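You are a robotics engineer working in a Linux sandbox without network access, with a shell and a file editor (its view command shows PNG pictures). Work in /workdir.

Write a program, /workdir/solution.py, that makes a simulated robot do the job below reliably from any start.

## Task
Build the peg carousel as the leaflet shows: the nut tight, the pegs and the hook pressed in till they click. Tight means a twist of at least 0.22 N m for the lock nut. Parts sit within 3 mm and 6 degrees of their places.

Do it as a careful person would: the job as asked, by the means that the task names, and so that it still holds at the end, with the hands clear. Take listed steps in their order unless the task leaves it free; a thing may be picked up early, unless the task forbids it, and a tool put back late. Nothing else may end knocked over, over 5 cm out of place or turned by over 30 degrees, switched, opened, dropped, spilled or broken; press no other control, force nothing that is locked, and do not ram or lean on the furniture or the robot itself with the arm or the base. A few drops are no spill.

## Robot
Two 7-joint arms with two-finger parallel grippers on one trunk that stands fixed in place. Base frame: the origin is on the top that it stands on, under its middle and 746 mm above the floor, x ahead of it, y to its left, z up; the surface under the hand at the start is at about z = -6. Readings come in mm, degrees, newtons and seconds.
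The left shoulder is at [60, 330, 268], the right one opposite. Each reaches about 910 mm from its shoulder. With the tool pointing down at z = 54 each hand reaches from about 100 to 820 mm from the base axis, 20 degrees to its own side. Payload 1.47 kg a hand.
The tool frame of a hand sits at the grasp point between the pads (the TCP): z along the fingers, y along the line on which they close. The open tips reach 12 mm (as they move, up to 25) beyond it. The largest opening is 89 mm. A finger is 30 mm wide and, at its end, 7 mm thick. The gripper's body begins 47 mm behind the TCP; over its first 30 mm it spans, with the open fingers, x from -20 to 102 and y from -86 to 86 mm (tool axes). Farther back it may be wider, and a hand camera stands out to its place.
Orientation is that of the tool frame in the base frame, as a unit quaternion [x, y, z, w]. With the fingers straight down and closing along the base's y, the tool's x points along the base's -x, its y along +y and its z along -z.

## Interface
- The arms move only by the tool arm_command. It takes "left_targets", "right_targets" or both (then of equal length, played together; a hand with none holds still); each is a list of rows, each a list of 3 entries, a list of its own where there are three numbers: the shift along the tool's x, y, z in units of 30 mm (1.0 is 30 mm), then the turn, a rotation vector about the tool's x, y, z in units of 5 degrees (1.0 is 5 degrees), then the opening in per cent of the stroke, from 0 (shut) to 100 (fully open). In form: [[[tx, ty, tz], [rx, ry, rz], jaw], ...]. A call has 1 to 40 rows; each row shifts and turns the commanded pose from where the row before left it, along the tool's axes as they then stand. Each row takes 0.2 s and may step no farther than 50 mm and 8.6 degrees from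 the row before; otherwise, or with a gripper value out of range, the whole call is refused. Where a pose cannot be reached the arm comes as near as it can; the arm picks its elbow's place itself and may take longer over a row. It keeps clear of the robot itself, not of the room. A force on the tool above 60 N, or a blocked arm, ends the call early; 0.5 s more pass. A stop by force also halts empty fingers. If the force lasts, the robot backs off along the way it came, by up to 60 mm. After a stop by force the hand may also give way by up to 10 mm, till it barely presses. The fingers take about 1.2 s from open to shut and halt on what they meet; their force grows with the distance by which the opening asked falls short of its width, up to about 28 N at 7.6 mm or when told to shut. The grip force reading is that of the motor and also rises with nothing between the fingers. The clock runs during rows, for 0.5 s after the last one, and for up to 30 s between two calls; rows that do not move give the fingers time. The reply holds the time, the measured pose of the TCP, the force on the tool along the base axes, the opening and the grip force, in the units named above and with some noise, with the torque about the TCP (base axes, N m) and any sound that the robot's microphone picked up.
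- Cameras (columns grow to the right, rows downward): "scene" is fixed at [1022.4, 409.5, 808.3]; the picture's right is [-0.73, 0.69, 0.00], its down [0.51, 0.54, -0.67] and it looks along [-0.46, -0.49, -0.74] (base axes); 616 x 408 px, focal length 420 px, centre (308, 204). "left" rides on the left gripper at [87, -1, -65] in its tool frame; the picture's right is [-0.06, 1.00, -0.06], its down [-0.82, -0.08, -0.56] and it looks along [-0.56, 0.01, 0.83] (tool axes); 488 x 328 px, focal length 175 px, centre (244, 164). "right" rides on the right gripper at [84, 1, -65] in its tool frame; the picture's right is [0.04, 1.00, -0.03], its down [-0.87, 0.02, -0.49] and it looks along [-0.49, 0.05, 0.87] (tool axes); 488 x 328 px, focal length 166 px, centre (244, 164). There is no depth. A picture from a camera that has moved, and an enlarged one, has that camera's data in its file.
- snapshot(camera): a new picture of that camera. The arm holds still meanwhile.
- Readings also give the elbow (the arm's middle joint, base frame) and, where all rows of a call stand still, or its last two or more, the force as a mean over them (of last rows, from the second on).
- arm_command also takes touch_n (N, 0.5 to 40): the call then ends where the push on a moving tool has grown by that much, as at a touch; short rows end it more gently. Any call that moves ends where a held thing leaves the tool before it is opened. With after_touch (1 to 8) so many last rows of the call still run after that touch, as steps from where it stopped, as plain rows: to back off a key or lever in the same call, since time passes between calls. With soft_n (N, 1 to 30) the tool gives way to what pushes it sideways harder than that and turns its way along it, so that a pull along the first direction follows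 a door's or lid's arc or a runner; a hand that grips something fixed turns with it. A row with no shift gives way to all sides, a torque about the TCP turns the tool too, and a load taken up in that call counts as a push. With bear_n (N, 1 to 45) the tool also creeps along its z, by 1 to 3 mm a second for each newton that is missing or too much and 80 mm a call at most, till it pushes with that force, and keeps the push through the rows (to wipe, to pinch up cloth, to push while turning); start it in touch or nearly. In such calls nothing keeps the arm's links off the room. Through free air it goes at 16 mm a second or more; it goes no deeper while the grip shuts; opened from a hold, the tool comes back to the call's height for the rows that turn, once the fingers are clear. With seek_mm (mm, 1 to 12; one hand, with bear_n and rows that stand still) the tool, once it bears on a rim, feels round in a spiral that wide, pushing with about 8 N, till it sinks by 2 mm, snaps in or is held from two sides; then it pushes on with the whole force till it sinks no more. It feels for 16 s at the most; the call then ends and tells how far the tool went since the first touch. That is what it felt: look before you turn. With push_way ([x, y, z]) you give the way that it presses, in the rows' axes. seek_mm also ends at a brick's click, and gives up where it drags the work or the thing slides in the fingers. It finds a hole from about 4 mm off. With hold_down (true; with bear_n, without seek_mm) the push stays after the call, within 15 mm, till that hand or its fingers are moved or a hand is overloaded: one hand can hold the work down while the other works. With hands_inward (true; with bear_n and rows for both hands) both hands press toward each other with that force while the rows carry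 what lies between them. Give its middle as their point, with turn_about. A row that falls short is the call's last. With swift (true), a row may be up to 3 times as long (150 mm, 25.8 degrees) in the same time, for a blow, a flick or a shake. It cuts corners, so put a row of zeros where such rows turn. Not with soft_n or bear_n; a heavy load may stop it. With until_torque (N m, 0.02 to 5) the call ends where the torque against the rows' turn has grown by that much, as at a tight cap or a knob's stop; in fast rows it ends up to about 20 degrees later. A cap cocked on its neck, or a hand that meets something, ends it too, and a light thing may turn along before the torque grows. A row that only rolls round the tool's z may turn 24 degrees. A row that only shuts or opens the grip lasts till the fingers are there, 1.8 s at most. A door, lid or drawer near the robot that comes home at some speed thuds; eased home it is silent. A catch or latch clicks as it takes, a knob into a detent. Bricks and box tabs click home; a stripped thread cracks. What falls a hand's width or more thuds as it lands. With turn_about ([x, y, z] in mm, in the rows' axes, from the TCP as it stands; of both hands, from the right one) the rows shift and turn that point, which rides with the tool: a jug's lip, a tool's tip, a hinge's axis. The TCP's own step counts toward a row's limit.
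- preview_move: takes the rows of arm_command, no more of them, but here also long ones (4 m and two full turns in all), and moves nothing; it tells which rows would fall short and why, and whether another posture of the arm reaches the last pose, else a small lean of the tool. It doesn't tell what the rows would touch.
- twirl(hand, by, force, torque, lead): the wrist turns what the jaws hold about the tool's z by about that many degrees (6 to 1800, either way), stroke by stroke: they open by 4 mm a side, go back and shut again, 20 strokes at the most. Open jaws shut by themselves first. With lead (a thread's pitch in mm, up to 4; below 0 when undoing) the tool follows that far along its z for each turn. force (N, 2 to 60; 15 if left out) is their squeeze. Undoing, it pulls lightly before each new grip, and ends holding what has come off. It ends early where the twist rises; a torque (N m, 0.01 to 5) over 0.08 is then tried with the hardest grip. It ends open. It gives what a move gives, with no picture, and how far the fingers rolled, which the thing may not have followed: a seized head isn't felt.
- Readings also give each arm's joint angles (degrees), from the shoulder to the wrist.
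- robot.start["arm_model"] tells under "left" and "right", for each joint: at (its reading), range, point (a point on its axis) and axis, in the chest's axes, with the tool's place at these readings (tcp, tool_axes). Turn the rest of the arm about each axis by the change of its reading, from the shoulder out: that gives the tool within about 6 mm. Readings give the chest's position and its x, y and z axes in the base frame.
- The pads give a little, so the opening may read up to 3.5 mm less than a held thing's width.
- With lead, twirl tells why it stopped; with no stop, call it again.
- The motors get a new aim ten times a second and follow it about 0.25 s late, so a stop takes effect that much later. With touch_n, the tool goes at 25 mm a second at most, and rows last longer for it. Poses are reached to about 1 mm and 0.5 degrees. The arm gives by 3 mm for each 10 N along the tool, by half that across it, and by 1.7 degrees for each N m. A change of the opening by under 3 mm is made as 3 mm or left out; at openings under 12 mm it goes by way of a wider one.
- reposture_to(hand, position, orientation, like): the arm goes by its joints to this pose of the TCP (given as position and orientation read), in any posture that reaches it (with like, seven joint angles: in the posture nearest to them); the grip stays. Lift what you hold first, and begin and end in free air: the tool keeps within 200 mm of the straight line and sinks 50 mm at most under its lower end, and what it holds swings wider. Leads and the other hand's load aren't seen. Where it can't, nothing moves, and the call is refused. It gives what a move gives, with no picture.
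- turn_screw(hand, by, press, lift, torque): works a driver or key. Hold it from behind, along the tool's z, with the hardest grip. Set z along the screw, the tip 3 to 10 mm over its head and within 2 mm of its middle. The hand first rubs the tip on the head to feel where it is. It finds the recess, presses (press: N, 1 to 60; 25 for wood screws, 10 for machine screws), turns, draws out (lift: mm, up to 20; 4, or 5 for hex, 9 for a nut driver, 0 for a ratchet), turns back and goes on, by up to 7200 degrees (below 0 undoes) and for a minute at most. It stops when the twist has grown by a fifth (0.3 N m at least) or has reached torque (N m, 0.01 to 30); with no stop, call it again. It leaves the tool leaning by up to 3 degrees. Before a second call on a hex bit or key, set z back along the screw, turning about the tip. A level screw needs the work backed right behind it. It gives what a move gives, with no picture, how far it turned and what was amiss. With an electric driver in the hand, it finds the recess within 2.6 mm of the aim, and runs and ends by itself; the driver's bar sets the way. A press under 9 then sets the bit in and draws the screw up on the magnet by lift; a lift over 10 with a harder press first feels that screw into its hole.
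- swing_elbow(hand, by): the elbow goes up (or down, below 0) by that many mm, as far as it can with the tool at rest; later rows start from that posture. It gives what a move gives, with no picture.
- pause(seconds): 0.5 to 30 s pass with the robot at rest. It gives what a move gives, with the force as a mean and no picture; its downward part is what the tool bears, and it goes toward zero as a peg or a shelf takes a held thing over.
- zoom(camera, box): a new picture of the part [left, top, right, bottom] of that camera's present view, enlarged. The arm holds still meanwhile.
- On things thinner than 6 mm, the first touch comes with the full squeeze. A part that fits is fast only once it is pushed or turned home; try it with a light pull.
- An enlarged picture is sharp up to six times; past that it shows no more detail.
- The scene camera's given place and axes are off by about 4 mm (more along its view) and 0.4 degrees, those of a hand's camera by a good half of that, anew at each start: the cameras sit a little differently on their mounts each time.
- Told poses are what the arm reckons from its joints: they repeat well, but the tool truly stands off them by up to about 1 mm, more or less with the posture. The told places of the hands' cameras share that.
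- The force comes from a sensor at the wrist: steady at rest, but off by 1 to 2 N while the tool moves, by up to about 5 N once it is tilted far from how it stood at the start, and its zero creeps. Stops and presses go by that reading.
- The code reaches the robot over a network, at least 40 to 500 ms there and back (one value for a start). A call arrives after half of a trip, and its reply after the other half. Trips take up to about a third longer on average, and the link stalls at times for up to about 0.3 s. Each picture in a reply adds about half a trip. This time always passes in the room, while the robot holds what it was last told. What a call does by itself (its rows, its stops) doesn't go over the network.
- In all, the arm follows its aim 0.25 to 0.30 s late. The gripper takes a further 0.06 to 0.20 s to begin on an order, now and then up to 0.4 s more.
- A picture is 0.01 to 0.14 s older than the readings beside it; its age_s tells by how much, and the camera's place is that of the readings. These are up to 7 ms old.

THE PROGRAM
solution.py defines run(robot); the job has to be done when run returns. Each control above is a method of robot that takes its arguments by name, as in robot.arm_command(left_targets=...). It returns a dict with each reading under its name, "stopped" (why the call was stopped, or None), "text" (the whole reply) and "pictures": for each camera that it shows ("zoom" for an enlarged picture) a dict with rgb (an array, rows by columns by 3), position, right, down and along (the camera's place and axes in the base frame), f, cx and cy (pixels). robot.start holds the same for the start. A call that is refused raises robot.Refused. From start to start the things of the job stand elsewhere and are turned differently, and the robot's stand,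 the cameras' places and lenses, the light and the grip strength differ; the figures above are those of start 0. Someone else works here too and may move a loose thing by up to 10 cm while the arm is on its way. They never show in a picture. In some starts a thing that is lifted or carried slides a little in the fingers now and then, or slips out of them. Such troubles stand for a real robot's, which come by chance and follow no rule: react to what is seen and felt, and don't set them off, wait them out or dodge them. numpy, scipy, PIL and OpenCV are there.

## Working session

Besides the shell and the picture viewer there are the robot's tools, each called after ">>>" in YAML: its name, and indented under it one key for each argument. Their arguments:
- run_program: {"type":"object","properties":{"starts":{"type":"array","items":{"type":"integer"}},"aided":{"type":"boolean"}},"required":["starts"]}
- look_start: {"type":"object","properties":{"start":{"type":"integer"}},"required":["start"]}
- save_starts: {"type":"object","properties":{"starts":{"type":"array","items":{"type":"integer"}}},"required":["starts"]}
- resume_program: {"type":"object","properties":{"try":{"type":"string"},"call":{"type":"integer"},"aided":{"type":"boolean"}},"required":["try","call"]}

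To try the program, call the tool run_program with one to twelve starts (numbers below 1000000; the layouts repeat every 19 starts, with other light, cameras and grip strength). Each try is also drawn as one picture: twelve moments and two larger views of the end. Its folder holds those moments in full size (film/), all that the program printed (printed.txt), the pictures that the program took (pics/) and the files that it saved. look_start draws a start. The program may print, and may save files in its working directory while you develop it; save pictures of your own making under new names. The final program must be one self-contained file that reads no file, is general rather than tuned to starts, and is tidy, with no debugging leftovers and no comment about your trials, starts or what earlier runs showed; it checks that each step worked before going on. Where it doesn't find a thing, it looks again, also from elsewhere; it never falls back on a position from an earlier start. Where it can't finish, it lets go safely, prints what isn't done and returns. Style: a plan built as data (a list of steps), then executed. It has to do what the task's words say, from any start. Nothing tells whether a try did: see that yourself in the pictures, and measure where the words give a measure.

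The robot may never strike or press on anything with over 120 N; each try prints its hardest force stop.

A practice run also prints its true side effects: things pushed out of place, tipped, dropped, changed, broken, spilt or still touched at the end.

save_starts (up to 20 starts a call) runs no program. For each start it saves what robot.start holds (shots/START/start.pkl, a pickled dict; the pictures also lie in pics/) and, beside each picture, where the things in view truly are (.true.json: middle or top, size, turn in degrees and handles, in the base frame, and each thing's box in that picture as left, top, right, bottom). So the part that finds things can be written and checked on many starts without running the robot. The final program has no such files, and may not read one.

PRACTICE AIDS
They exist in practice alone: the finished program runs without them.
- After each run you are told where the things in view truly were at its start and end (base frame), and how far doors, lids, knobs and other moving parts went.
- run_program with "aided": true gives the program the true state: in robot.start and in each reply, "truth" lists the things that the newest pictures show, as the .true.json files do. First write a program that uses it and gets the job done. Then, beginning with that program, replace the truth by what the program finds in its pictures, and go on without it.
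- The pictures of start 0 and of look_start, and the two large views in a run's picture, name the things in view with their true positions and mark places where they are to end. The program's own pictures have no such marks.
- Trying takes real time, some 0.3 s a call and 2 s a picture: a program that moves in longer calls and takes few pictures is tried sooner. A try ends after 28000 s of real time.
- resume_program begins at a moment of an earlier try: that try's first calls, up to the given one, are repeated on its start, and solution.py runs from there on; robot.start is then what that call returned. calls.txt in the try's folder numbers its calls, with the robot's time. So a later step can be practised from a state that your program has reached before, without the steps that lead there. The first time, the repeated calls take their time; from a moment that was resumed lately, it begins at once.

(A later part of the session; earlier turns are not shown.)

```bash
cd /workdir; cat src/h_plan.py
```

```text
# ---------------------------------------------------------------- planning grips and ways

# way: the poses from free air to the tool's pose; exit: those that lead back to free air.
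Reach = namedtuple("Reach", "cost hand load opening way exit")

MOST_TILT = 66
HANDOVER_COST = 4
STANDOFF, HOVER = 55, 30
RAKE = (ARM, 0)   # the seat of the arm that is borrowed to rake with


def cheapest(costs, groups, each=1):
    """Indices by rising cost, with at most so many from each group."""
    order = np.lexsort((costs, groups))
    order = order[np.arange(len(order)) - np.searchsorted(groups[order], groups[order]) < each]
    return order[np.argsort(costs[order])]


def trace(way):
    """Closely spaced poses along a way, without its first."""
    return np.concatenate([line(a, b, 6)[1:] for a, b in zip(way, way[1:])])


def room(obstacles, tools, width, load=None):
    """For each tool pose, how near the gripper and its load come to the obstacles."""
    points, palm = hand_points(width)
    points = points if load is None else np.r_[points, load.skin]
    return np.minimum(obstacles.clearance(tools, points), obstacles.clearance(tools, palm, 25) - 5)


class Planner:
    """Chooses grips, postures and ways that are clear of all that the scene holds."""

    def __init__(self, scene, hands):
        self.scene, self.hands = scene, hands

    def other(self, hand):
        return self.hands[hand is self.hands[0]]

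    def by_side(self, part):
        """Both hands, first the one on the part's side."""
        return sorted(self.hands, key=lambda hand: -hand.sign * apply(inv(self.scene.board), part.middle)[0])

    def obstacles(self, hand, *but):
        return union(self.scene.things(*but), self.other(hand).shape)

    def without(self, parts):
        """A planner for the scene as it will be once these loose parts are gone."""
        cleared = copy(self.scene)
        cleared.loose = [part for part in cleared.loose if part not in parts]
        return Planner(cleared, self.hands)

    def route(self, hand, goal):
        """Two poses, above the hand and above the goal, between which the arm can swing; and its last posture."""
        obstacles, here = self.obstacles(hand), hand.pose
        least = min(0, hand.arm_room(obstacles, hand.joints[None])[0] - 3)
        levels = self.scene.board[2, 3] + np.array([-99, 90, 150, 220, 300])
        for margin, back, level, pull in product((16, 8), (0, 90), levels, (0, 0.15, 0.3)):
            ends = [pose((hand.shoulder - T[:3, 3]) * (pull, pull, 0) * (level > T[2, 3]))
                    @ shift(z=max(level - T[2, 3], 0)) @ T for T in np.array([here, goal]) @ shift(z=-back)]
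            Q, free = hand.postures(ends, obstacles)
            if np.allclose(ends[0], here):
                Q[0], free[0] = hand.joints, 1
            if free.min() <= least:
                continue
            swing = np.linspace(*Q, int(np.abs((Q[1] - Q[0]) * (20, 20, 10, 15, 8, 8, 4)).max()) + 3)
            path = np.r_[line(here, ends[0], 20), hand.chain.forward(swing)[0][1:-1], line(ends[1], goal, 20)]
            gaps = room(obstacles, path, hand.width, hand.load)
            gone = np.r_[0, np.cumsum(norm(np.diff(path[:, :3] * (60, 60, 60, 1), axis=0), axis=(1, 2)))]
            wanted = np.minimum(gaps[0] + 0.05 * gone, gaps[-1] + 0.05 * (gone[-1] - gone)).clip(max=margin) - 2
            if (gaps > wanted).all() and hand.arm_room(obstacles, swing).min() > least:
                return *ends, Q[1]
        return None

    def vantage(self, hand, points, distance, earlier):
        """The tool pose whose camera best shows what the earlier photos show little of, or from one side only."""
        things, middle = self.scene.things(), points.mean(0)
        screens = things[things.distances(points).min(1) > -1]
        angles = lattice(range(0, 360, 30), (12, 30, 45, 58), (0, 90, 180, 270), (14, 35))
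        tools = np.array([hand.facing(middle, distance, *some) for some in angles])
        obstacles = self.obstacles(hand)
        costs = hand.effort(tools, obstacles) + angles[:, 1] / 20
        usable = np.flatnonzero((costs < 9) & (obstacles.clearance(tools, hand_outposts(hand.width), 50) > 45))
        usable = usable[cheapest(costs[usable], usable // 8, 2)]
        if len(usable) == 0:
            raise Trouble(f"the {hand.side} hand has no place to look from")
        worth = np.array([hand.view(tools[k]).behind(screens).sees(points) for k in usable], float)
        sights = (tools[usable] @ hand.mount)[:, :3, 3] - middle
        for photo in earlier:
            sight = photo.T[:3, 3] - middle
            apart = arccos(sights @ sight / distance / norm(sight))
            worth *= np.where(photo.behind(screens).sees(points), 0.05 + 0.45 * (apart[:, None] / 60).clip(max=1), 1)
        return tools[usable[np.argmax(np.log(worth.sum(1) + 1e-9) - 0.08 * costs[usable])]]

    def seating(self, hand, load, seat):
        """The pose of the part at its seat in which this hand best brings it there, if there is one."""
        if load.pinch is not load.kind.pinches[0] or arccos(-load.T[2, 2]) > load.kind.lean + 10:
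            return None
        places = np.array([seat @ turn(z=spin) for spin in load.kind.spins])
        tools, obstacles = places @ inv(load.T), self.scene.things()
        costs = np.maximum(*(hand.effort(shift(z=z) @ tools, obstacles) for z in (0, load.kind.entry + 30)))
        gaps = np.minimum(*(room(obstacles, tools, load.pinch.width + extra) for extra in (0, RELEASE)))
        costs += np.where(gaps > 0.3, 2 * nearness(gaps, 4), np.inf)
        return places[costs.argmin()] if np.isfinite(costs.min()) else None

    def meeting(self, giver, load, seat):
        """Where the giver holds its load out, and the other hand's reach for a grip that can seat it."""
        taker, kind, table = self.other(giver), load.kind, grips(load.kind)
        body = union(PALM, fingers(load.pinch.width), fingers(load.pinch.width + OPENINGS[0]))
        frames = [load.T @ turn(z=spin) for spin in (range(0, 180, 30) if kind.is_round else [0])]
        frame, grip = lattice(range(len(frames)), np.flatnonzero(table.seats)).astype(int).T
        tools = np.array(frames)[frame] @ table.tools[grip]
        opening = kind.pinches[0].width + OPENINGS[0]
        gaps = body.clearance(tools, hand_outposts(opening))
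        costs = table.costs[grip] + arccos(-table.tools[grip, 2, 2]) / 20 + 3 * nearness(gaps, 8) + 99 * (gaps < 2)
        tried = 0
        for k in cheapest(costs, 10000 * frame + table.groups[grip])[:30]:
            taken = Part(kind, inv(table.tools[grip[k]]), kind.pinches[0])
            path = line(tools[k] @ shift(z=-STANDOFF), tools[k], 12)
            if room(body, path, opening).min() < 2 or room(body, tools[k], taken.pinch.width)[0] < 2:
                continue
            tried += 1
            if tried < 9 and self.seating(taker, taken, seat) is not None:
                place = self.meeting_place(giver, load, path)
                if place is not None:
                    return place, Reach(costs[k], taker, taken, opening, place @ path[[0, -1]], [])
        return None

    def meeting_place(self, giver, load, path):
        """A pose of the giver, low and beside the carousel, at which the taker can follow a path in its frame."""
        taker, board, things = self.other(giver), self.scene.board, self.scene.things()
        across = Rotation.align_vectors([(0, giver.sign, 0)], [path[0, :3, 2] - (0, 0, 1)])[0].as_matrix()
        turns = np.array([turn(z=yaw) @ turn(x=tilt) @ turn(y=roll) @ pose(axes=across)
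                          for yaw, tilt, roll in product((-50, -25, 0, 25, 50), (-25, 0, 25), range(0, 360, 20))])
        turns = turns[(turns[:, 2, 2] < 0.2) & ((turns @ path[0])[:, 2, 2] < 0.2)]
        spots = lattice((-160, 160), (-90, 0), (20, 70, 130))
        places = np.concatenate([pose(spot) @ turns for spot in apply(board, spots)])
        costs = giver.effort(places, things) + (places[:, 2, 3] - board[2, 3]) / 80
        for hand, T in ((taker, path[0]), (taker, path[-1]), (giver, shift(z=-STANDOFF))):
            best = np.argsort(costs)[:len(costs) // 2]
            places, costs = places[best], costs[best] + hand.effort(places[best] @ T, things) / 2
        for place in places[np.argsort(costs)[:np.isfinite(costs).sum()]]:
            if (room(things, [place, place @ shift(z=-STANDOFF)], 50, load).min() > 15
                    and room(things, place @ path[[0, -1]], 50).min() > 15
                    and taker.postures(place @ path[-1], giver.shape_at(place, giver.postures(place, things)[0][0]))[1] > 7):
                return place
        return None

    def reaches(self, hand, part, allowed=True):
        """The ways in which a hand can take a part up with the grips allowed, best first."""
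        kind, table, obstacles = part.kind, grips(part.kind), self.scene.things(part)
        spins = [0]
        if kind.is_round:
            lying = heading(part.T[2]) + np.array([0, -12, 12, -25, 25, -40, 40])
            spins = lying if abs(part.T[2, 2]) < 0.9 else range(0, 180, 15)
        frames = [[part.T @ turn(z=spin)] * len(kind.pinches) for spin in spins]
        frames.insert(0, [levelled(frames[0][0], pinch) for pinch in kind.pinches])
        tools = np.array(frames)[:, table.pinches] @ table.tools
        frame, grip = np.nonzero((arccos(-tools[..., 2, 2]) < MOST_TILT) & allowed)
        tools, groups = tools[frame, grip], 10000 * frame + table.groups[grip]
        near = obstacles[obstacles.distances(part.middle)[:, 0] < 160]
        gaps = np.zeros(len(tools))
        for index, pinch in enumerate(kind.pinches):
            for points in (hand_outposts(pinch.width)[:8:3], hand_outposts(pinch.width + OPENINGS[-1])):
                some = (table.pinches[grip] == index) & (gaps >= 0)
                gaps[some] = near.clearance(tools[some], points, 6) - 1
        free = np.flatnonzero(gaps > 0)
        costs = table.costs[grip] + arccos(-tools[:, 2, 2]) / 30 + 2 * nearness(gaps, 3) + 2 * (frame == 0)
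        free = free[cheapest(costs[free], groups[free], 3)]
        costs[free] += hand.effort(tools[free], obstacles)
        exits = self.exits(part, obstacles)
        for k in sorted(free[np.isfinite(costs[free])], key=costs.__getitem__)[:60]:
            load = Part(kind, inv(table.tools[grip[k]]), kind.pinches[table.pinches[grip[k]]])
            found = self.ways(hand, tools[k], load.pinch.width, part, obstacles, exits)
            if found:
                yield Reach(costs[k], hand, load, *found)

    def exits(self, part, obstacles):
        """The series of shifts by which a part itself can come away: straight up, or first a little up and aside."""
        gaps = obstacles.distances(part.skin).min(1)
        touching, around = obstacles[(gaps > -2) & (gaps < 1.5)], obstacles[(gaps >= 1.5) & (gaps < 120)]
        sideways = [(self.scene.board @ turn(z=yaw))[:3, 0] for yaw in range(0, 360, 45) if not part.racked]
        series = [[(0, 0, 70)]] + [[(0, 0, z), far * way + (0, 0, z), far * way + (0, 0, 70)]
                                   for far, way, z in product((20, 45, 75), sideways, (4, 23))]
        free = []
        for shifts in series:
            path = trace([pose()] + [pose(step) for step in shifts])
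            if around.clearance(path, part.skin).min() > 0.5 and (
                    part.racked or touching.clearance(path, part.skin).min() > -2.5):
                free.append(shifts)
        return free

    def ways(self, hand, tool, width, part, obstacles, exits):
        """The opening, the way in and the way out for a grip, if it has them."""
        def first_free(series, things, opening):
            for shifts in series:
                way = np.array([tool] + [pose(step) @ tool for step in shifts])
                path = trace(way)
                if (things.clearance(path, hand_outposts(opening)).min() > 0.7 and room(things, path, opening).min() > 0.7
                        and np.isfinite(hand.effort(way, obstacles)).all()):
                    return way
            return None

        for opening in (min(width + extra, int(STROKE)) for extra in OPENINGS):
            if room(obstacles, tool, opening)[0] > 0.9 and room(obstacles, tool, width)[0] > 0.9:
                way_in = first_free([[-70 * tool[:3, 2]], [(0, 0, 70)], *exits], union(obstacles, part.bulk), opening)
                way_out = None if way_in is None else first_free(exits, obstacles, width)
                if way_out is not None:
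                    return opening, way_in[::-1], way_out[1:]
        return None

    def pick(self, part, seat=None):
        """The best reach for a part: to seat it with the same hand, else with the other, else to lay it elsewhere."""
        table, fallback = grips(part.kind), None
        for hand in self.by_side(part):
            best = next(self.reaches(hand, part), None)
            fallback = fallback or best
            if best and seat is None:
                break
            if best:
                direct = next((reach for reach in islice(self.reaches(hand, part, table.seats), 25)
                               if self.seating(hand, reach.load, seat) is not None), None)
                if direct and direct.cost < best.cost + HANDOVER_COST:
                    return direct
                passed = next((reach for reach in islice(self.reaches(hand, part, table.passes), 5)
                               if self.meeting(hand, reach.load, seat)), None)
                if passed or direct:
                    return passed or direct
        return fallback

    def easiest(self, parts):
        """Of parts of one kind, the one to take next: upright arms first, but lying pegs while there is most room."""
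        order = sorted(parts, key=lambda part: (part.misses // 2, round(part.T[2, 2]) * (-1 if part.kind is ARM else 1)))
        return next((part for part in order if self.pick(part)), order[0])

    def in_the_way(self, part, means):
        """Of the fewest near neighbours without which the means would get at a part, one that can be taken up."""
        gaps = {other: other.bulk.distance(part.skin, 110).min() + 40 * other.racked for other in self.scene.loose}
        near = sorted((other for other in gaps if gaps[other] < 110 and other is not part), key=gaps.get)[:7]
        if not means(self.without(near), part):
            return None
        group = next((near[:count] for count in range(len(near)) if means(self.without(near[:count]), part)), near)
        return next((other for other in reversed(group) if self.pick(other)), None)

    def pulls(self, part):
        """Level shifts that bring a part farther into the open, best first."""
        board, solids, things, found = self.scene.board, self.scene.solids, self.scene.things(part), []
        column = np.r_[part.skin, part.skin + (0, 0, 45)]
        for yaw, far in product(range(0, 360, 30), (35, 55, 80)):
            pull = far * (board @ turn(z=yaw))[:3, 0]
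            before, after = (solids[len(GROUND.poses):].distance(column + step, 30).mean() for step in (0, pull))
            tracks = np.linspace(part.skin, part.skin + pull, far // 4) + (0, 0, 3)
            stuck, bumped = ((shape.distance(tracks).min(0) < 0).mean() for shape in (solids, things))
            brink = apply(inv(board), part.skin + pull)[:, 1].min() - TABLE_EDGE
            found.append((before - after + 80 * stuck + 8 * bumped + far / 12 + 60 * nearness(brink, 70), pull))
        return [pull for cost, pull in sorted(found, key=lambda item: item[0])[:10] if cost < 10]

    def stroke(self, hand, load, part):
        """The way on which the shut fingers, or the tenon of an arm in them, come down behind a part to draw it along.

        It leads over the end of the stroke, over its start and down, and then along the stroke.
        """
        board, things, width = self.scene.board, self.scene.things(part), load.pinch.width if load else 0
        prongs = [shift(z=ARM.entry) @ inv(load.T)] if load else [on_tiptoe(tilt, 0) for tilt in (0, -25, 25, -45, 45)]
        holds = np.array([pose(axes=board[:3, :3]) @ turn(z=yaw) @ prong for prong in prongs for yaw in range(0, 360, 15)])
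        efforts = hand.effort(pose(part.middle) @ holds, things) + arccos(-holds[:, 2, 2]) / 30
        spots = lattice(range(-60, 61, 3), range(-60, 61, 3), (TABLE_TOP + 1.3, MAT_TOP + 1.3))
        spots = apply(board, spots + apply(inv(board), part.middle) * (1, 1, 0))
        spots = spots[self.scene.things().distance(spots + (0, 0, 6)) > 7]
        points = np.r_[hand_outposts(width), load.skin[::3]] if load else hand_outposts(width)
        for pull in self.pulls(part):
            ahead = spots[:, None] + np.outer(range(8, 25, 2), pull / norm(pull))
            depths = np.minimum(*(part.bulk.distance(ahead + (0, 0, z)) for z in (2.5, 7))).min(1)
            spot, hold = np.nonzero(np.outer(depths < -1.5, np.isfinite(efforts)))
            costs = efforts[hold] + np.abs(np.cross(spots[spot] - part.middle, pull)[:, 2]) / norm(pull) / 6
            tools = holds[hold]
            tools[:, :3, 3] += spots[spot]
            gaps = np.minimum(self.scene.things()[len(GROUND.poses):].clearance(tools, points, 4),
                              4 * things.clearance(pose(pull) @ tools, points, 4))
            free = np.flatnonzero(gaps > 1.5)
            for k, lift in product(free[cheapest((costs - gaps)[free], hold[free], 3)][:25], (80, 24, 17)):
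                way = np.array([shift(z=z) @ pose(along * pull) @ tools[k]
                                for along, z in ((1, 90), (1, lift), (0, lift), (0, 0), (1, 0), (1, 90))])
                if (room(things, trace(way), width, load).min() > 0.7 and room(part.bulk, trace(way[:4]), width, load).min() > 1.5
                        and np.isfinite(hand.effort(way, things)).all()):
                    return way[:5]
        return None

    def raking(self, part):
        """A hand and its stroke to rake a part out; and, if fingers will not do, its reach for an arm to rake with."""
        for hand in self.by_side(part):
            way = self.stroke(hand, None, part)
            if way is not None:
                return hand, way, None
        if RAKE in self.scene.built and (NUT, 0) not in self.scene.built:
            hand = self.by_side(part)[0]
            for reach in islice(self.reaches(hand, self.scene.built[RAKE], grips(ARM).pinches == 1), 0, 12, 3):
                way = self.stroke(hand, reach.load, part)
                if way is not None:
                    return hand, way, reach
        return None

    def resting(self, hand, load):
        """A tool pose that lays the load on a free spot of the mat."""
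        kind, board, things = load.kind, self.scene.board, self.scene.things()
        lays = []
        for stance, spin in product(kind.stances, kind.spins if kind.is_round else [0]):
            T = stance @ turn(z=spin) @ pose(-kind.middle)
            pointing = (T @ inv(load.T))[:3, 2]
            T = turn(y=max(arccos(-pointing[2]) - 55, 0)) @ turn(z=-heading(pointing)) @ T
            tool = shift(z=MAT_TOP - apply(T, kind.skin)[:, 2].min()) @ T @ inv(load.T)
            drop = max(1 - GROUND.clearance(tool, hand_outposts(load.pinch.width))[0], 0)
            cost = drop + apply(tool, load.middle)[2] + arccos(-tool[2, 2]) / 15
            lays.append((cost, shift(z=drop) @ tool))
        spots = lattice(range(-270, 291, 20), range(-100, 101, 20), [0])
        free = things[len(GROUND.poses):].distance(apply(board, spots + (0, 0, MAT_TOP + 15)), 80)
        free = np.minimum(free, JIG.distance(spots, 80))
        spots, free = spots[np.argsort(-free)[:40]], -np.sort(-free)[:40]
        for _, lay in sorted(lays, key=lambda item: item[0])[:3]:
            tools = np.array([board @ pose(spot) @ turn(z=yaw) @ lay for spot in spots for yaw in range(0, 360, 30)])
            gaps = things[len(GROUND.poses):].clearance(tools, np.r_[load.skin[::4], hand_outposts(50)], 30)
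            costs = hand.effort(tools, things) - np.repeat(free, 12) / 20 - gaps / 5
            for k in np.argsort(costs)[:10]:
                path = line(shift(z=4) @ tools[k], shift(z=70) @ tools[k], 10)
                if np.isfinite(costs[k]) and room(things, path, load.pinch.width + RELEASE, load).min() > 2:
                    return tools[k]
        raise Trouble(f"there is no free spot for the {kind.name}")

    def bearing(self, hand, part, obstacles):
        """A cost, and the stand (hand, part, tool pose) in which the shut fingertips rest on a part from above."""
        height, width, tilts = (22.5, 6, [0]) if part.kind is HOOK else (12, 0, (0, -15, 15, -30, 30))
        top = pose(apply(part.T, (0, 0, height))) @ turn(z=heading(part.T[:, 0]))
        angles = lattice(part.kind.spins, tilts)
        tools = np.array([top @ turn(z=spin) @ on_tiptoe(tilt, width) for spin, tilt in angles])
        outward, across = (top[:2, 3] - origin[:2] for origin in (hand.shoulder, self.scene.hub[:, 3]))
        costs = np.maximum(*(hand.effort(shift(z=z) @ tools, obstacles) for z in (0, HOVER))) + np.abs(angles[:, 1]) / 8
        costs += np.abs(tools[:, :2, 1] @ outward) / norm(outward) - tools[:, :2, 0] @ across / 200 + norm(outward) / 100
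        costs[room(obstacles, tools, width) < 2] = np.inf
        return costs.min(), (hand, part, tools[costs.argmin()])

    def pressing(self, part, counterparts):
        """The stands of the hands: one on any of the counterparts, to hold it down, and then one on the part."""
        options = []
        for hand in self.hands:
            cost, stand = self.bearing(hand, part, self.scene.things(part))
            taken = [PALM.at(pose(offset) @ stand[2]) for offset in lattice((-15, 15), (-15, 15), (-HOVER, HOVER))]
            for counterpart in counterparts:
                extra, hold = self.bearing(self.other(hand), counterpart, union(self.scene.things(counterpart), *taken))
                options.append((cost + extra / 2 - norm(counterpart.middle - part.middle) / 15, [hold, stand]))
            if not counterparts:
                options.append((cost, [stand]))
        cost, stands = min(options, key=lambda option: option[0])
        if not np.isfinite(cost):
            raise Trouble(f"no hand can press the {part.kind.name}")
        note(1, 'pressing', [(hand.side, round(arccos(-tool[2, 2]))) for hand, _, tool in stands], cost)
        return stands

    def screwing(self):
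        """The hand that turns the nut and its pose at the middle of a stroke; the other's pose astride an arm's end."""
        scene, options = self.scene, []
        sweep = union(disc(114, (95, 175)), disc(64, (55, 350))).at(scene.hub)
        for hand in self.hands:
            outward = heading(scene.hub[:3, 3] - hand.shoulder)
            middle = pose(scene.built[NUT, 0].T[:3, 3] + (0, 0, 5 + tip(36))) @ turn(z=outward + 180) @ DOWN
            turning = hand.effort(middle, scene.things())[0] + norm(middle[:3, 3] - hand.shoulder) / 200
            for arm in scene.arms.values():
                tools = np.array([arm.T @ shift(EYES[1], 0, 4) @ DOWN @ turn(y=tilt) @ shift(z=-12) @ turn(z=flip)
                                  for tilt, flip in product((40, 50, 60, 68), (0, 180))])
                gaps = np.minimum(room(sweep, tools, 40), 4 * room(scene.things(arm), tools, 40))
                costs = np.maximum(*(self.other(hand).effort(tools @ shift(z=-z), union(sweep, scene.things()))
                                     for z in (0, STANDOFF))) + np.where(gaps > 4, 4 * nearness(gaps, 16), np.inf)
                options.append((turning + costs.min(), hand, middle, tools[costs.argmin()]))
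        cost, *choice = min(options, key=lambda option: option[0])
        if not np.isfinite(cost):
            raise Trouble("no hand can steady the carousel")
        return choice
```

```bash
cd /workdir; cat src/b_shapes.py src/d_parts.py
```

```text
# ---------------------------------------------------------------- shapes

class Shape:
    """A union of boxes and cylinders; each has a pose, half sizes and the corners it is drawn with."""

    def __init__(self, poses, halves, rounds, corners):
        self.poses, self.halves, self.rounds, self.corners = poses, halves, rounds, corners

    def __getitem__(self, which):
        return Shape(self.poses[which], self.halves[which], self.rounds[which], self.corners[which])

    @cached_property
    def bounds(self):
        return self.corners.min(1), self.corners.max(1)

    def at(self, T):
        return Shape(T @ self.poses, self.halves, self.rounds, apply(T, self.corners))

    def local(self, points):
        return (np.reshape(points, (1, -1, 3)) - self.poses[:, None, :3, 3]) @ self.poses[:, :3, :3]

    def distances(self, points):
        """Signed distance of each point from each piece."""
        p = np.abs(self.local(points))
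        d = p - self.halves[:, None]
        r = self.rounds
        d[r, :, 0] = np.hypot(p[r, :, 0], p[r, :, 1]) - self.halves[r, None, 0]
        d[r, :, 1] = -1e3
        x, y, z = d.transpose(2, 0, 1)
        outside = np.maximum(x, 0) ** 2 + np.maximum(y, 0) ** 2 + np.maximum(z, 0) ** 2
        return np.sqrt(outside) + np.minimum(np.maximum(np.maximum(x, y), z), 0)

    def distance(self, points, within=40.0):
        """Signed distance of each point from the whole, capped at `within`."""
        flat = np.reshape(points, (-1, 3))
        out = np.empty(len(flat))
        for k in range(0, len(flat), 1500):
            some = flat[k:k + 1500]
            near = ((self.bounds[0] < some.max(0) + within) & (self.bounds[1] > some.min(0) - within)).all(1)
            out[k:k + 1500] = self[near].distances(some).min(0, initial=within)
        return out.reshape(np.shape(points)[:-1])

    def clearance(self, poses, points, within=20.0):
        """For each pose, how near the points come to the shape when they are set there."""
        poses = np.reshape(poses, (-1, 4, 4))
        return self.distance(points @ poses[:, :3, :3].transpose(0, 2, 1) + poses[:, None, :3, 3], within).min(1)

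    def hides(self, points, eye):
        """Which points cannot be seen from the eye."""
        start = self.local(eye)
        way = self.local(points) - start + 1e-9
        a, b = (-self.halves[:, None] - start) / way, (self.halves[:, None] - start) / way
        enter, leave = np.minimum(a, b).max(2), np.maximum(a, b).min(2)
        return ((enter < leave) & (enter > 0) & (enter < 1 - 6 / norm(points - eye, axis=1))).any(0)

    def skin(self, pitch):
        """Points spread over the surface."""
        out = []
        for T, half, is_round in zip(self.poses, self.halves, self.rounds):
            steps = [np.linspace(-1, 1, int(np.ceil(2 * h / pitch)) + 1) for h in half]
            p = lattice(*steps)
            p = p[np.abs(p).max(1) == 1]
            if is_round:
                p[:, :2] *= (np.abs(p[:, :2]).max(1) / (norm(p[:, :2], axis=1) + 1e-9))[:, None]
            out.append(apply(T, p * half))
        out = np.concatenate(out)
        return out[np.unique(np.round(out / (0.4 * pitch)), axis=0, return_index=True)[1]]


def union(*shapes):
    return Shape(*(np.concatenate([getattr(s, name) for s in shapes])
                   for name in ("poses", "halves", "rounds", "corners")))


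def box(x, y, z, taper=(1, 1), is_round=False):
    """A piece over the ranges given (one number: plus and minus it); taper scales its first z face."""
    span = np.array([(-v, v) if np.isscalar(v) else v for v in (x, y, z)], float)
    middle, half = span.mean(1), (span[:, 1] - span[:, 0]) / 2
    angle = np.radians(np.arange(7.5, 360, 15))
    rim = np.c_[np.cos(angle), np.sin(angle)]
    rim = rim if is_round else np.sign(rim)
    corners = np.r_[np.c_[rim * taper, -np.ones(len(rim))], np.c_[rim, np.ones(len(rim))]] * half + middle
    return Shape(pose(middle)[None], np.abs(half)[None], np.array([is_round]), corners[None])


def disc(radius, z, taper=1.0):
    return box(radius, radius, z, (taper, taper), True)


def ring(inner, outer, z, count):
    chord = np.tan(np.pi / count)
    piece = box((-z[1], -z[0]), outer * chord, (inner, outer), (1, inner / outer)).at(turn(y=90))
    return union(*(piece.at(turn(z=360 * k / count)) for k in range(count)))


def wire(radius, path):
    """A round wire along (x, z) points."""
    path = np.array(path, float)
    return union(*(disc(radius, (-0.5, norm(b - a) + 0.5)).at(shift(a[0], 0, a[1]) @ turn(y=heading((b - a)[::-1])))
                   for a, b in zip(path, path[1:])))


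def both_sides(shape):
    return union(shape, shape.at(turn(z=180)))


NOTHING = box(0, 0, 0)[:0]

# The jig, in the board's frame: origin on the hub's top, x toward the peg rack, y toward the robot.
MAT_TOP, TABLE_TOP, TABLE_EDGE, STUD_TOP = -60.0, -72.0, -192.0, 32.5
SOCKET_RADIUS, SOCKET_HALF = 24.0, 5.3
GROUND = union(box(900, 900, (-200, TABLE_TOP)), box(330, 135, (-200, MAT_TOP)))
BEYOND = union(box((585, 999), 999, 999), box((-999, -720), 999, 999))   # the room past the table's ends
JIG = union(
    ring(89, 95, (MAT_TOP, 0), 20), disc(40, (MAT_TOP, -8)), disc(36, (-8, 0)),
    disc(8, (0, 7.5)), disc(4, (0, 20)), disc(3, (0, STUD_TOP)),
    box((-308, -284), 120, (MAT_TOP, -42)), box((-208, -198), 120, (MAT_TOP, -42)),
    box((174, 322), (-54, 124), (-8, 0)), box((174, 180), (-54, 124), (MAT_TOP, 0)),
    box((316, 322), (-54, 124), (MAT_TOP, 0)), disc(3, (MAT_TOP, -48)).at(shift(272, -112)))

# The arm, as balls of radius LIMB: from a joint, so far along one joint's axis and so far outward along another's.
LIMB = 50
LIMBS = np.array([(1, 2, far, 1, out) for far, out in ((0, -82), (45, -82), (92, -80), (100, -35), (130, 0), (190, 0), (260, -10))]
                 + [(3, 3, 0, 3, out) for out in (-15, 55)]
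                 + [(5, 4, far, 3, out) for far, out in ((-265, 55), (-265, 0), (-200, 0), (-140, 0))]
                 + [(5, 4, far, 5, out) for far, out in ((-70, 35), (0, 35), (0, -10))] + [(6, 6, -115, 6, 0)])

# The gripper, in the tool's frame.
STROKE = 88.8
PALM = union(box((-21, 28), 51, (-100, -47)), box(37, 51, (-155, -100)), box((-56, -32), 17, (-120, -82)),
             box((74, 112), 18, (-100, -64)), box((28, 84), 18, (-124, -90)), box(40, (-40, 52), (-190, -155)),
             disc(50, (-300, -190)))
PALM_POINTS = np.r_[PALM[:5].skin(18), PALM[5:].skin(40)]


def tip(width):
    """How far the fingertips reach beyond the TCP at this opening."""
    return np.sqrt(54.7 ** 2 - (35 - (88.9 - width) / 2) ** 2) - 30


def on_tiptoe(tilt, width):
    """The tool's pose when it leans about its closing line, with the lowest edge of the fingertips at the origin."""
    return DOWN @ turn(y=tilt) @ shift(16 * np.sign(tilt), 0, -tip(width))


def fingers(width):
    finger = union(box(16, (0, 6.5), (-40, 0)), box(9, (6.5, 13.5), (-40, -9)), box(14, (0, 18), (-60, -39)),
                   box(8, (18, 30), (-62, -46)), box(8, (30, 52 - 0.12 * width), (-72, -57)))
    return both_sides(finger.at(shift(0, width / 2, tip(width))))


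@lru_cache(None)
def hand_points(width):
    """Points on the fingers and on the rest of the gripper."""
    ends = both_sides(box(16, (0, 6.5), (-4, 0)).at(shift(0, width / 2, tip(width))))
    return np.r_[fingers(width).skin(9), ends.skin(4)], PALM_POINTS


@lru_cache(None)
def hand_outposts(width):
    """A few of the gripper's points, for a quick first test."""
    finger = [(x, y, 0) for x in (-16, -5, 5, 16) for y in (0, 6.5)] + [(0, 45, -60)]
    finger += [(side * x, y, z) for side in (-1, 1) for x, y, z in ((9, 13.5, -9), (16, 3, -40), (14, 18, -42),
                                                                    (14, 9, -54), (14, 9, -60))]
    finger = np.array(finger) + (0, width / 2, tip(width))
    return np.r_[finger, finger * (1, -1, 1), [(-21, 0, -47), (28, 0, -47), (-56, 0, -82), (112, 0, -64)]]


# ---------------------------------------------------------------- the parts

EYES = (47.2, 93.0)
OPENINGS, RELEASE = (16, 8), 8   # how much wider than a part the fingers open
THREAD_START, NUT_HOME, HOOK_HOME, LEAD = 16.0, 8.0, 22.5, 1.25

# A pair of faces to pinch: the frame's y is the closing line. A round one has the part's z as its axis.
Pinch = namedtuple("Pinch", "frame width is_round cost")
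Grips = namedtuple("Grips", "tools pinches costs groups seats passes")


@dataclass(eq=False)
class Kind:
    """What is known of a kind of part, in its own frame (z up when it is built in)."""

    name: str
    colour: str
    count: int
    shape: Shape
    bulk: Shape      # a simpler shape that holds it
    anchor: tuple    # a point well inside it
    stances: list    # the ways it may lie, apart from its heading
    homes: list      # its places in a rack
    pinches: list    # the first is the one to seat it by
    spins: range     # the turns about its z that give the same assembly
    entry: float     # how far above its seat it first meets the carousel
    bed: Shape       # what it sits on there
    lean: float      # how far the tool may lean while it seats it

    def __post_init__(self):
        self.skin = self.shape.skin(5)
        self.middle = (self.skin.min(0) + self.skin.max(0)) / 2
        self.is_round = len(self.spins) > 6
        self.top = self.shape[self.shape.bounds[1][:, 2] > 1]


@dataclass(eq=False)
class Part:
    kind: Kind
    T: np.ndarray
    pinch: Pinch = None
    racked: bool = False
    clicked: bool = False
    misses: int = 0

    @property
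    def bulk(self):
        return self.kind.bulk.at(self.T)

    @property
    def skin(self):
        return apply(self.T, self.kind.skin)

    @property
    def middle(self):
        return apply(self.T, self.kind.middle)


ARM = Kind(
    "arm", "blue", 6,
    shape=union(box((-6, 37), 6, (0, 8)), box((57, 83), 6, (0, 8)), box(5, 5, (-15, 0)),
                *(ring(7.5, 12.4, (0, 8), 12).at(shift(x)) for x in EYES)),
    bulk=union(box((-6, 93), 6, (0, 8)), box(5, 5, (-15, 0)), *(disc(12.6, (0, 8)).at(shift(x)) for x in EYES)),
    anchor=(66, 0, 4),
    stances=[turn(y=pitch) @ turn(x=roll) for roll in (0, 90, 180, 270) for pitch in (-14, 0, 14)],
    homes=[shift(-296.3, y, -41.7) for y in (-105, -63, -21, 21, 63, 105)],
    pinches=[Pinch(shift(16, 0, 4) @ DOWN, 12, False, 0),
             Pinch(shift(EYES[1], 0, 4) @ DOWN, 25, True, 0.5),
             Pinch(shift(EYES[0], 0, 4) @ DOWN, 25, True, 3),
             Pinch(shift(88, 0, 4) @ turn(x=90), 8, False, 0)],
    spins=range(1), entry=15, lean=30,
    bed=union(JIG, *(box((18, 130), 7, (0, 8)).at(turn(z=yaw)) for yaw in (-60, 60))).at(shift(-SOCKET_RADIUS)))
NUT = Kind(
    "lock nut", "pale", 1,
    shape=union(disc(26.5, (0, 3.5)), disc(17.7, (0, 13))), bulk=union(disc(26.5, (0, 3.5)), disc(18, (0, 13))),
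    anchor=(0, 0, 5), stances=[turn(), turn(x=180), turn(x=138)], homes=[],
    pinches=[Pinch(shift(z=8.5) @ DOWN, 36, True, 0), Pinch(shift(z=2) @ DOWN, 53, True, 3)],
    spins=range(0, 360, 15), entry=16.5, bed=disc(60, (-20, 0)), lean=30)
PEG_STANCES = ((76, 10), (76, 80), (94, 10), (94, 80), (45, 45), (0, 0))
YELLOW, RED = (Kind(
    colour + " peg", colour, 6,
    shape=union(disc(10, (0, 10)), disc(10, (12, 10), 0.8), disc(7.4, (-8, 0)), box(6, 4, (-42, -8)),
                box(6, 4, (-54, -42), (0.5, 1))),
    bulk=union(disc(10, (0, 12)), disc(7.4, (-8, 0)), disc(6.3, (-54, -8))),
    anchor=(0, 0, -12), stances=[turn(y=lean) @ turn(z=roll) for lean, roll in PEG_STANCES],
    homes=[shift(x, y) for y in (-34, 104, 12, 58) for x in (200, 248, 296)],
    pinches=[Pinch(shift(z=5) @ DOWN, 20, True, 0), Pinch(shift(z=-30) @ DOWN, 8, True, 0),
             Pinch(shift(z=-21) @ turn(x=90), 66, False, 2)],
    spins=range(0, 360, 15), entry=54, bed=disc(14, (-20, 0)), lean=45) for colour in ("yellow", "red"))
HOOK_SHAPE = union(disc(9, (0, 22.5)), wire(3, [(0, 22), (0, 29)] + [(20.5 * np.cos(a), 57 + 20.5 * np.sin(a))
                                                                    for a in np.radians(np.linspace(212, -12, 11))]))
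HOOK = Kind(
    "hook", "blue", 1, shape=HOOK_SHAPE, bulk=HOOK_SHAPE, anchor=(0, 0, 12),
    stances=[turn()] + [turn(x=lean) @ turn(z=face) for lean in (84, 98) for face in (0, 180)], homes=[],
    pinches=[Pinch(shift(z=50) @ DOWN, 6, False, 0), Pinch(shift(z=11) @ turn(z=90) @ DOWN, 18, True, 0),
             Pinch(shift(z=57) @ turn(z=90) @ DOWN, 46, False, 2)],
    spins=range(0, 360, 180), entry=10, bed=disc(60, (-20, 0)), lean=30)
KINDS = (ARM, NUT, YELLOW, RED, HOOK)


def pad_places(kind, pinch):
    """Pitch, side and depth of the fingertips at which the pads lie on a pinch alone, and what they cover of it."""
    plane = lattice(range(-22, 23), [pinch.width / 2 - 0.5], range(-32, 33))
    faces = plane[kind.shape.distance(apply(pinch.frame, plane)) < 0]
    whole = apply(inv(pinch.frame), kind.shape.skin(2))
    for pitch in range(0, 360, 15):
        (face_x, _, face_z), (x, y, z) = (apply(turn(y=-pitch), points).T for points in (faces, whole))
        wide = np.abs(y) > pinch.width / 2 + 0.8
        for side, depth in product(range(-20, 21, 4), (-14, -8, -4, -1.5, 0, 1.3, 2.6, 4, 6, 8, 11, 14)):
            on = (np.abs(face_x - side) < 14.5) & (face_z < depth - 0.5) & (face_z > depth - 39)
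            if on.sum() < 13 or (wide & (np.abs(x - side) < 18) & (z < depth + 1.5)).any() or z.min() < depth - 62:
                continue
            if not pinch.is_round or min(faces[on, 0].max(), -faces[on, 0].min()) >= 2:
                yield pitch, side, depth, on.sum(), abs(face_x[on].mean() - side) + 0.4 * (depth - face_z[on].mean())


@lru_cache(None)
def grips(kind):
    """All tool poses that hold a part, in its frame; which of them can seat it, and which can pass it on."""
    out, first = [], kind.pinches[0]
    wanted = box(16, first.width / 2 + 15, (-70, 3)).at(first.frame)
    for index, pinch in enumerate(kind.pinches):
        places, outposts = list(pad_places(kind, pinch)), hand_outposts(pinch.width)
        plenty = min(170, max(place[3] for place in places))
        for (pitch, side, depth, area, off), flip in product(places, (0, 1)):
            tool = pinch.frame @ turn(y=pitch) @ shift(side, 0, depth - tip(pinch.width)) @ turn(z=180 * flip)
            seats = (index == 0 and abs(wrap(pitch)) <= kind.lean and area > 0.5 * plenty
                     and kind.bed.clearance(tool, np.r_[outposts, hand_outposts(pinch.width + RELEASE)])[0] > 1.2)
            passes = wanted.clearance(tool, outposts)[0] > 3
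            if area > 0.3 * plenty:
                cost = pinch.cost + 4 * nearness(area, plenty) + 0.05 * off
                out.append((tool, index, cost, 1000 * index + pitch + flip, seats, passes))
    return Grips(*(np.array(column) for column in zip(*out)))


def levelled(T, pinch):
    """The pose into which level pads turn a part that lies askew."""
    frame = T @ pinch.frame
    if abs(frame[2, 1]) > 0.65:
        return T
    pitch = 15 * round(heading((frame[2, 2], -frame[2, 0])) / 15)
    return pose(frame[:3, 3]) @ turn(z=heading(frame[:, 1]) - 90) @ turn(y=pitch) @ inv(pinch.frame)


def squared(held, pinch):
    """A part's pose in the tool's frame, set as the shut pads make it lie."""
    frame = held @ pinch.frame
    line = frame[:3, 1] * np.sign(frame[1, 1])
    if pinch.is_round:
        line = np.array([0, 1, 0]) - held[1, 2] * held[:3, 2]
    spin = Rotation.align_vectors([(0, 1, 0)], [line])[0].as_matrix()
    return pose(frame[:3, 3] * (1, 0, 1), spin @ frame[:3, :3]) @ inv(pinch.frame)
```

```bash
cd /workdir; ls runs | tail -15; cat runs/020_start40/printed.txt | head -50; cat dev/lib.py | head -120; cat tmp/y5.py
```

```text
019_start18
019_start6
019_start7
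020_start40
020_start41
020_start42
020_start43
020_start44
020_start46
020_start47
020_start48
020_start50
020_start51
020_start53
020_start55
end 2658 s 1389 calls
import glob,pickle,sys,time,os,traceback
for _f in sorted(glob.glob('/workdir/src/*.py')): exec(compile(open(_f).read(),_f,'exec'))
from PIL import Image
VERBOSE=0
def note(level,*a):
    if level<=VERBOSE: print(*[np.round(x,2) if isinstance(x,(float,np.floating,np.ndarray)) else x for x in a])
np.set_printoptions(suppress=True,linewidth=170,precision=2)
DATA={int(f.split('start')[1].split('/')[0]):f for f in sorted(glob.glob('/workdir/runs/01[234]_*/data.pkl'))}
def save(ims,f,cols,scale=1):
    w=max(i.shape[1] for i in ims);h=max(i.shape[0] for i in ims)
    M=np.zeros((h*((len(ims)+cols-1)//cols),w*cols,3),np.uint8)
    for i,m in enumerate(ims): M[h*(i//cols):h*(i//cols)+m.shape[0],w*(i%cols):w*(i%cols)+m.shape[1]]=m
    if scale!=1: M=cv2.resize(M,None,fx=scale,fy=scale,interpolation=cv2.INTER_AREA if scale<1 else cv2.INTER_CUBIC)
    Image.fromarray(M).save('/workdir/tmp/'+f)
def draw(im,ph,shape,col=(0,255,0),k=1):
    for c in ph.project(shape.corners): cv2.polylines(im,[np.int32(cv2.convexHull(np.float32((c+.5)*k-.5))*8)],True,col,1,cv2.LINE_AA,3)
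    return im
def stitch(tiles,fix=np.eye(4),base=np.zeros(3),**kw):
    p=tiles[0]; t=[q['rgb'] for q in tiles]
    rgb=np.vstack([np.hstack(t[:2]),np.hstack(t[2:])]) if len(t)==4 else t[0]
    return Photo(rgb,p['f'],(p['cx'],p['cy']),pose(base)@camera_pose(p)@fix,**kw)
def load(st):
    d=pickle.load(open(DATA[st],'rb')); x,W=pickle.load(open('/workdir/tmp/cal.pkl','rb'))[st]
    B=pose(x[:3])@turn(z=x[3]); P={'left':[],'right':[],'cal':[]}
    for o in d['out']:
        if o[0] in('survey','cal'):
            h=int(o[1]=='right'); scr=union(JIG.at(B),union(PALM[:3],fingers(STROKE)).at(o[2]))
            P[o[1] if o[0]=='survey' else 'cal'].append(stitch(o[3],twist(x[4+6*h:10+6*h]),x[16+3*h:19+3*h],white=W[h],screens=scr))
        if o[0]=='scene': P['scene']=stitch(o[3])
    for h in('left','right'):
        def seen(pts):
            pts=apply(B,pts); return np.concatenate([sample(ph.rgb,[ph.project(pts)])[0][ph.sees(pts)] for ph in P[h]])
        m=np.median(seen([(x,y,MAT_TOP) for x in range(-300,301,10) for y in range(-120,121,20)]),0)
        for q in P[h]: q.white=np.float32(q.white[1]*m/m[1]*[1.045,1,0.95])
        w=np.percentile(tint(np.log(seen([(x,y,TABLE_TOP) for x in range(-380,381,10) for y in (-175,-155)])/q.white+.05),'yellow'),70)
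        for q in P[h]: q.wood=w
    return B,P,d
def ortho(ph,T,x0,x1,y0,y1,s,grid=0,img=None):
    X,Y=np.meshgrid(np.arange(x0,x1,1/s),np.arange(y1,y0,-1/s))
    im=sample(ph.rgb if img is None else img,ph.project(apply(T,np.stack([X,Y,0*X],-1)))); ov=im.copy()
    if grid:
        for v in range(int(np.ceil(x0/grid))*grid,int(x1),grid): u=int(round((v-x0)*s)); cv2.line(ov,(u,0),(u,len(X)),(0,255,0),1); cv2.putText(im,str(v),(u+1,12),0,.35,(255,0,255),1)
        for v in range(int(np.ceil(y0/grid))*grid,int(y1),grid): u=int(round((y1-v)*s)); cv2.line(ov,(0,u),(X.shape[1],u),(0,255,0),1); cv2.putText(im,str(v),(1,u-2),0,.35,(255,0,255),1)
    return cv2.addWeighted(im,.75,ov,.25,0)
def closeup(ph,kind,T,size=110,px=380,score=False):
    c=apply(T,kind.middle); k=px/size/ph.scale(c); u=ph.project(c); M=np.array([[k,0,px/2-k*u[0]],[0,k,px/2-k*u[1]]])
    im=cv2.warpAffine(np.uint8(np.dstack([ph.score(kind.colour)*255]*3)) if score else ph.rgb,M,(px,px),flags=cv2.INTER_CUBIC)
    pts,n=silhouette(kind.shape,1.7,T,ph)
    if len(pts):
        off,dep=find_edges(ph.layers(kind.colour),ph.project(pts),n,1.5*ph.scale(c))
        for p,o,e in zip(ph.project(pts)*k+M[:,2],off/ph.scale(c),dep): cv2.circle(im,np.int32(p*8),6,(0,255,0) if e>.25 and abs(o)<1.2 else (255,0,255),-1,cv2.LINE_AA,3)
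    return im
_t=open('/workdir/dev/tail.py').read(); import io,zlib; _G=globals()
exec(_t[_t.index('class _P'):_t.index('def note')])
def note(level,*a,**k):
    if level<=VERBOSE: print(*[np.round(x,2) if isinstance(x,(float,np.floating,np.ndarray)) else x for x in a])
def records(f):
    with open(f,'rb') as h:
        while True:
            try: yield pickle.load(h)
            except EOFError: return
def state(run,step):
    rec=[x for x in records('/workdir/runs/%s/states.bin'%run) if x[0]==step][-1]
    link=Link.__new__(Link); c,link.readings=_loads(rec[2],link); link.clicks=0; return c
def kept(run,n): return _loads(next(islice(records('/workdir/runs/%s/keeps.bin'%run),n,None))[1])
def put(c,h,T):
    Q,ok=h.chain.solve(T); assert ok[0]
    c.link.readings.update({h.side+'_position':T[:3,3],h.side+'_orientation':Rotation.from_matrix(T[:3,:3]).as_quat(),h.side+'_joint angles':np.degrees(Q[0])})
def failed(name):
    link=Link.__new__(Link); c,link.readings=_loads(open('/workdir/tmp/fail%s.bin'%name,'rb').read(),link); link.clicks=0; return c
def latest(st,step=3):
    rs=[r for r in sorted(glob.glob('/workdir/runs/*_start*/states.bin')) if int(r.split('_start')[1].split('/')[0])%19==st and any(x[0]==step for x in records(r))]
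    return rs[-1].split('/')[-2] if rs else None
def refurnish(c,run): c.scene.furniture=[Shape(*x) for x in pickle.load(open('/workdir/tmp/fur%d.pkl'%(int(run.split('start')[1])%19),'rb'))]
_kept=kept
@lru_cache(None)
def woods(run):
    W={}
    for k in (0,1):
        _,photos,sc=_kept(run,k)
        wood=np.concatenate([p.at(p.rgb,apply(sc.board,lattice(range(-380,381,10),(-175,-155),[TABLE_TOP]))) for p in photos])
        W[float(photos[0].white[0])]=np.median(chroma(wood/photos[0].white),0)
    return W
def patch(run,x):
    if run<'019':
        for p in (x[1] if len(x)==3 else x[3]): p.wood=woods(run)[float(p.white[0])]
    return x
def kept(run,n): return patch(run,_kept(run,n))
def allkept(run):
    for n,(name,b) in enumerate(records('/workdir/runs/%s/keeps.bin'%run)): yield n,name,patch(run,_loads(b))

_state=state
def state(run,step):
    c=_state(run,step)
    for h in c.hands:
        if not hasattr(h,'aim'): h.aim,h.shunned=h.pose,[]
    if c.scene and c.scene.furniture is None: c.scene.furniture=[]
    if run<'019' and c.scene:
        for h in c.hands:
            h.walls=BEYOND.at(c.scene.board)
            if step>2: h.wood=woods(run)[float(h.white[0])]
    return c
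def fresh(st):
    run=latest(st); c=state(run,3)
    if run<'019': refurnish(c,run); c.scene.loose=_loads(open('/workdir/tmp/loose%d.bin'%st,'rb').read())
    return c
import sys; sys.path.insert(0,'/workdir/dev')
from lib import *
area,photos,sc=kept(sys.argv[1],int(sys.argv[2]))
save([p.rgb for p in photos],'a.png',2,.7)
```

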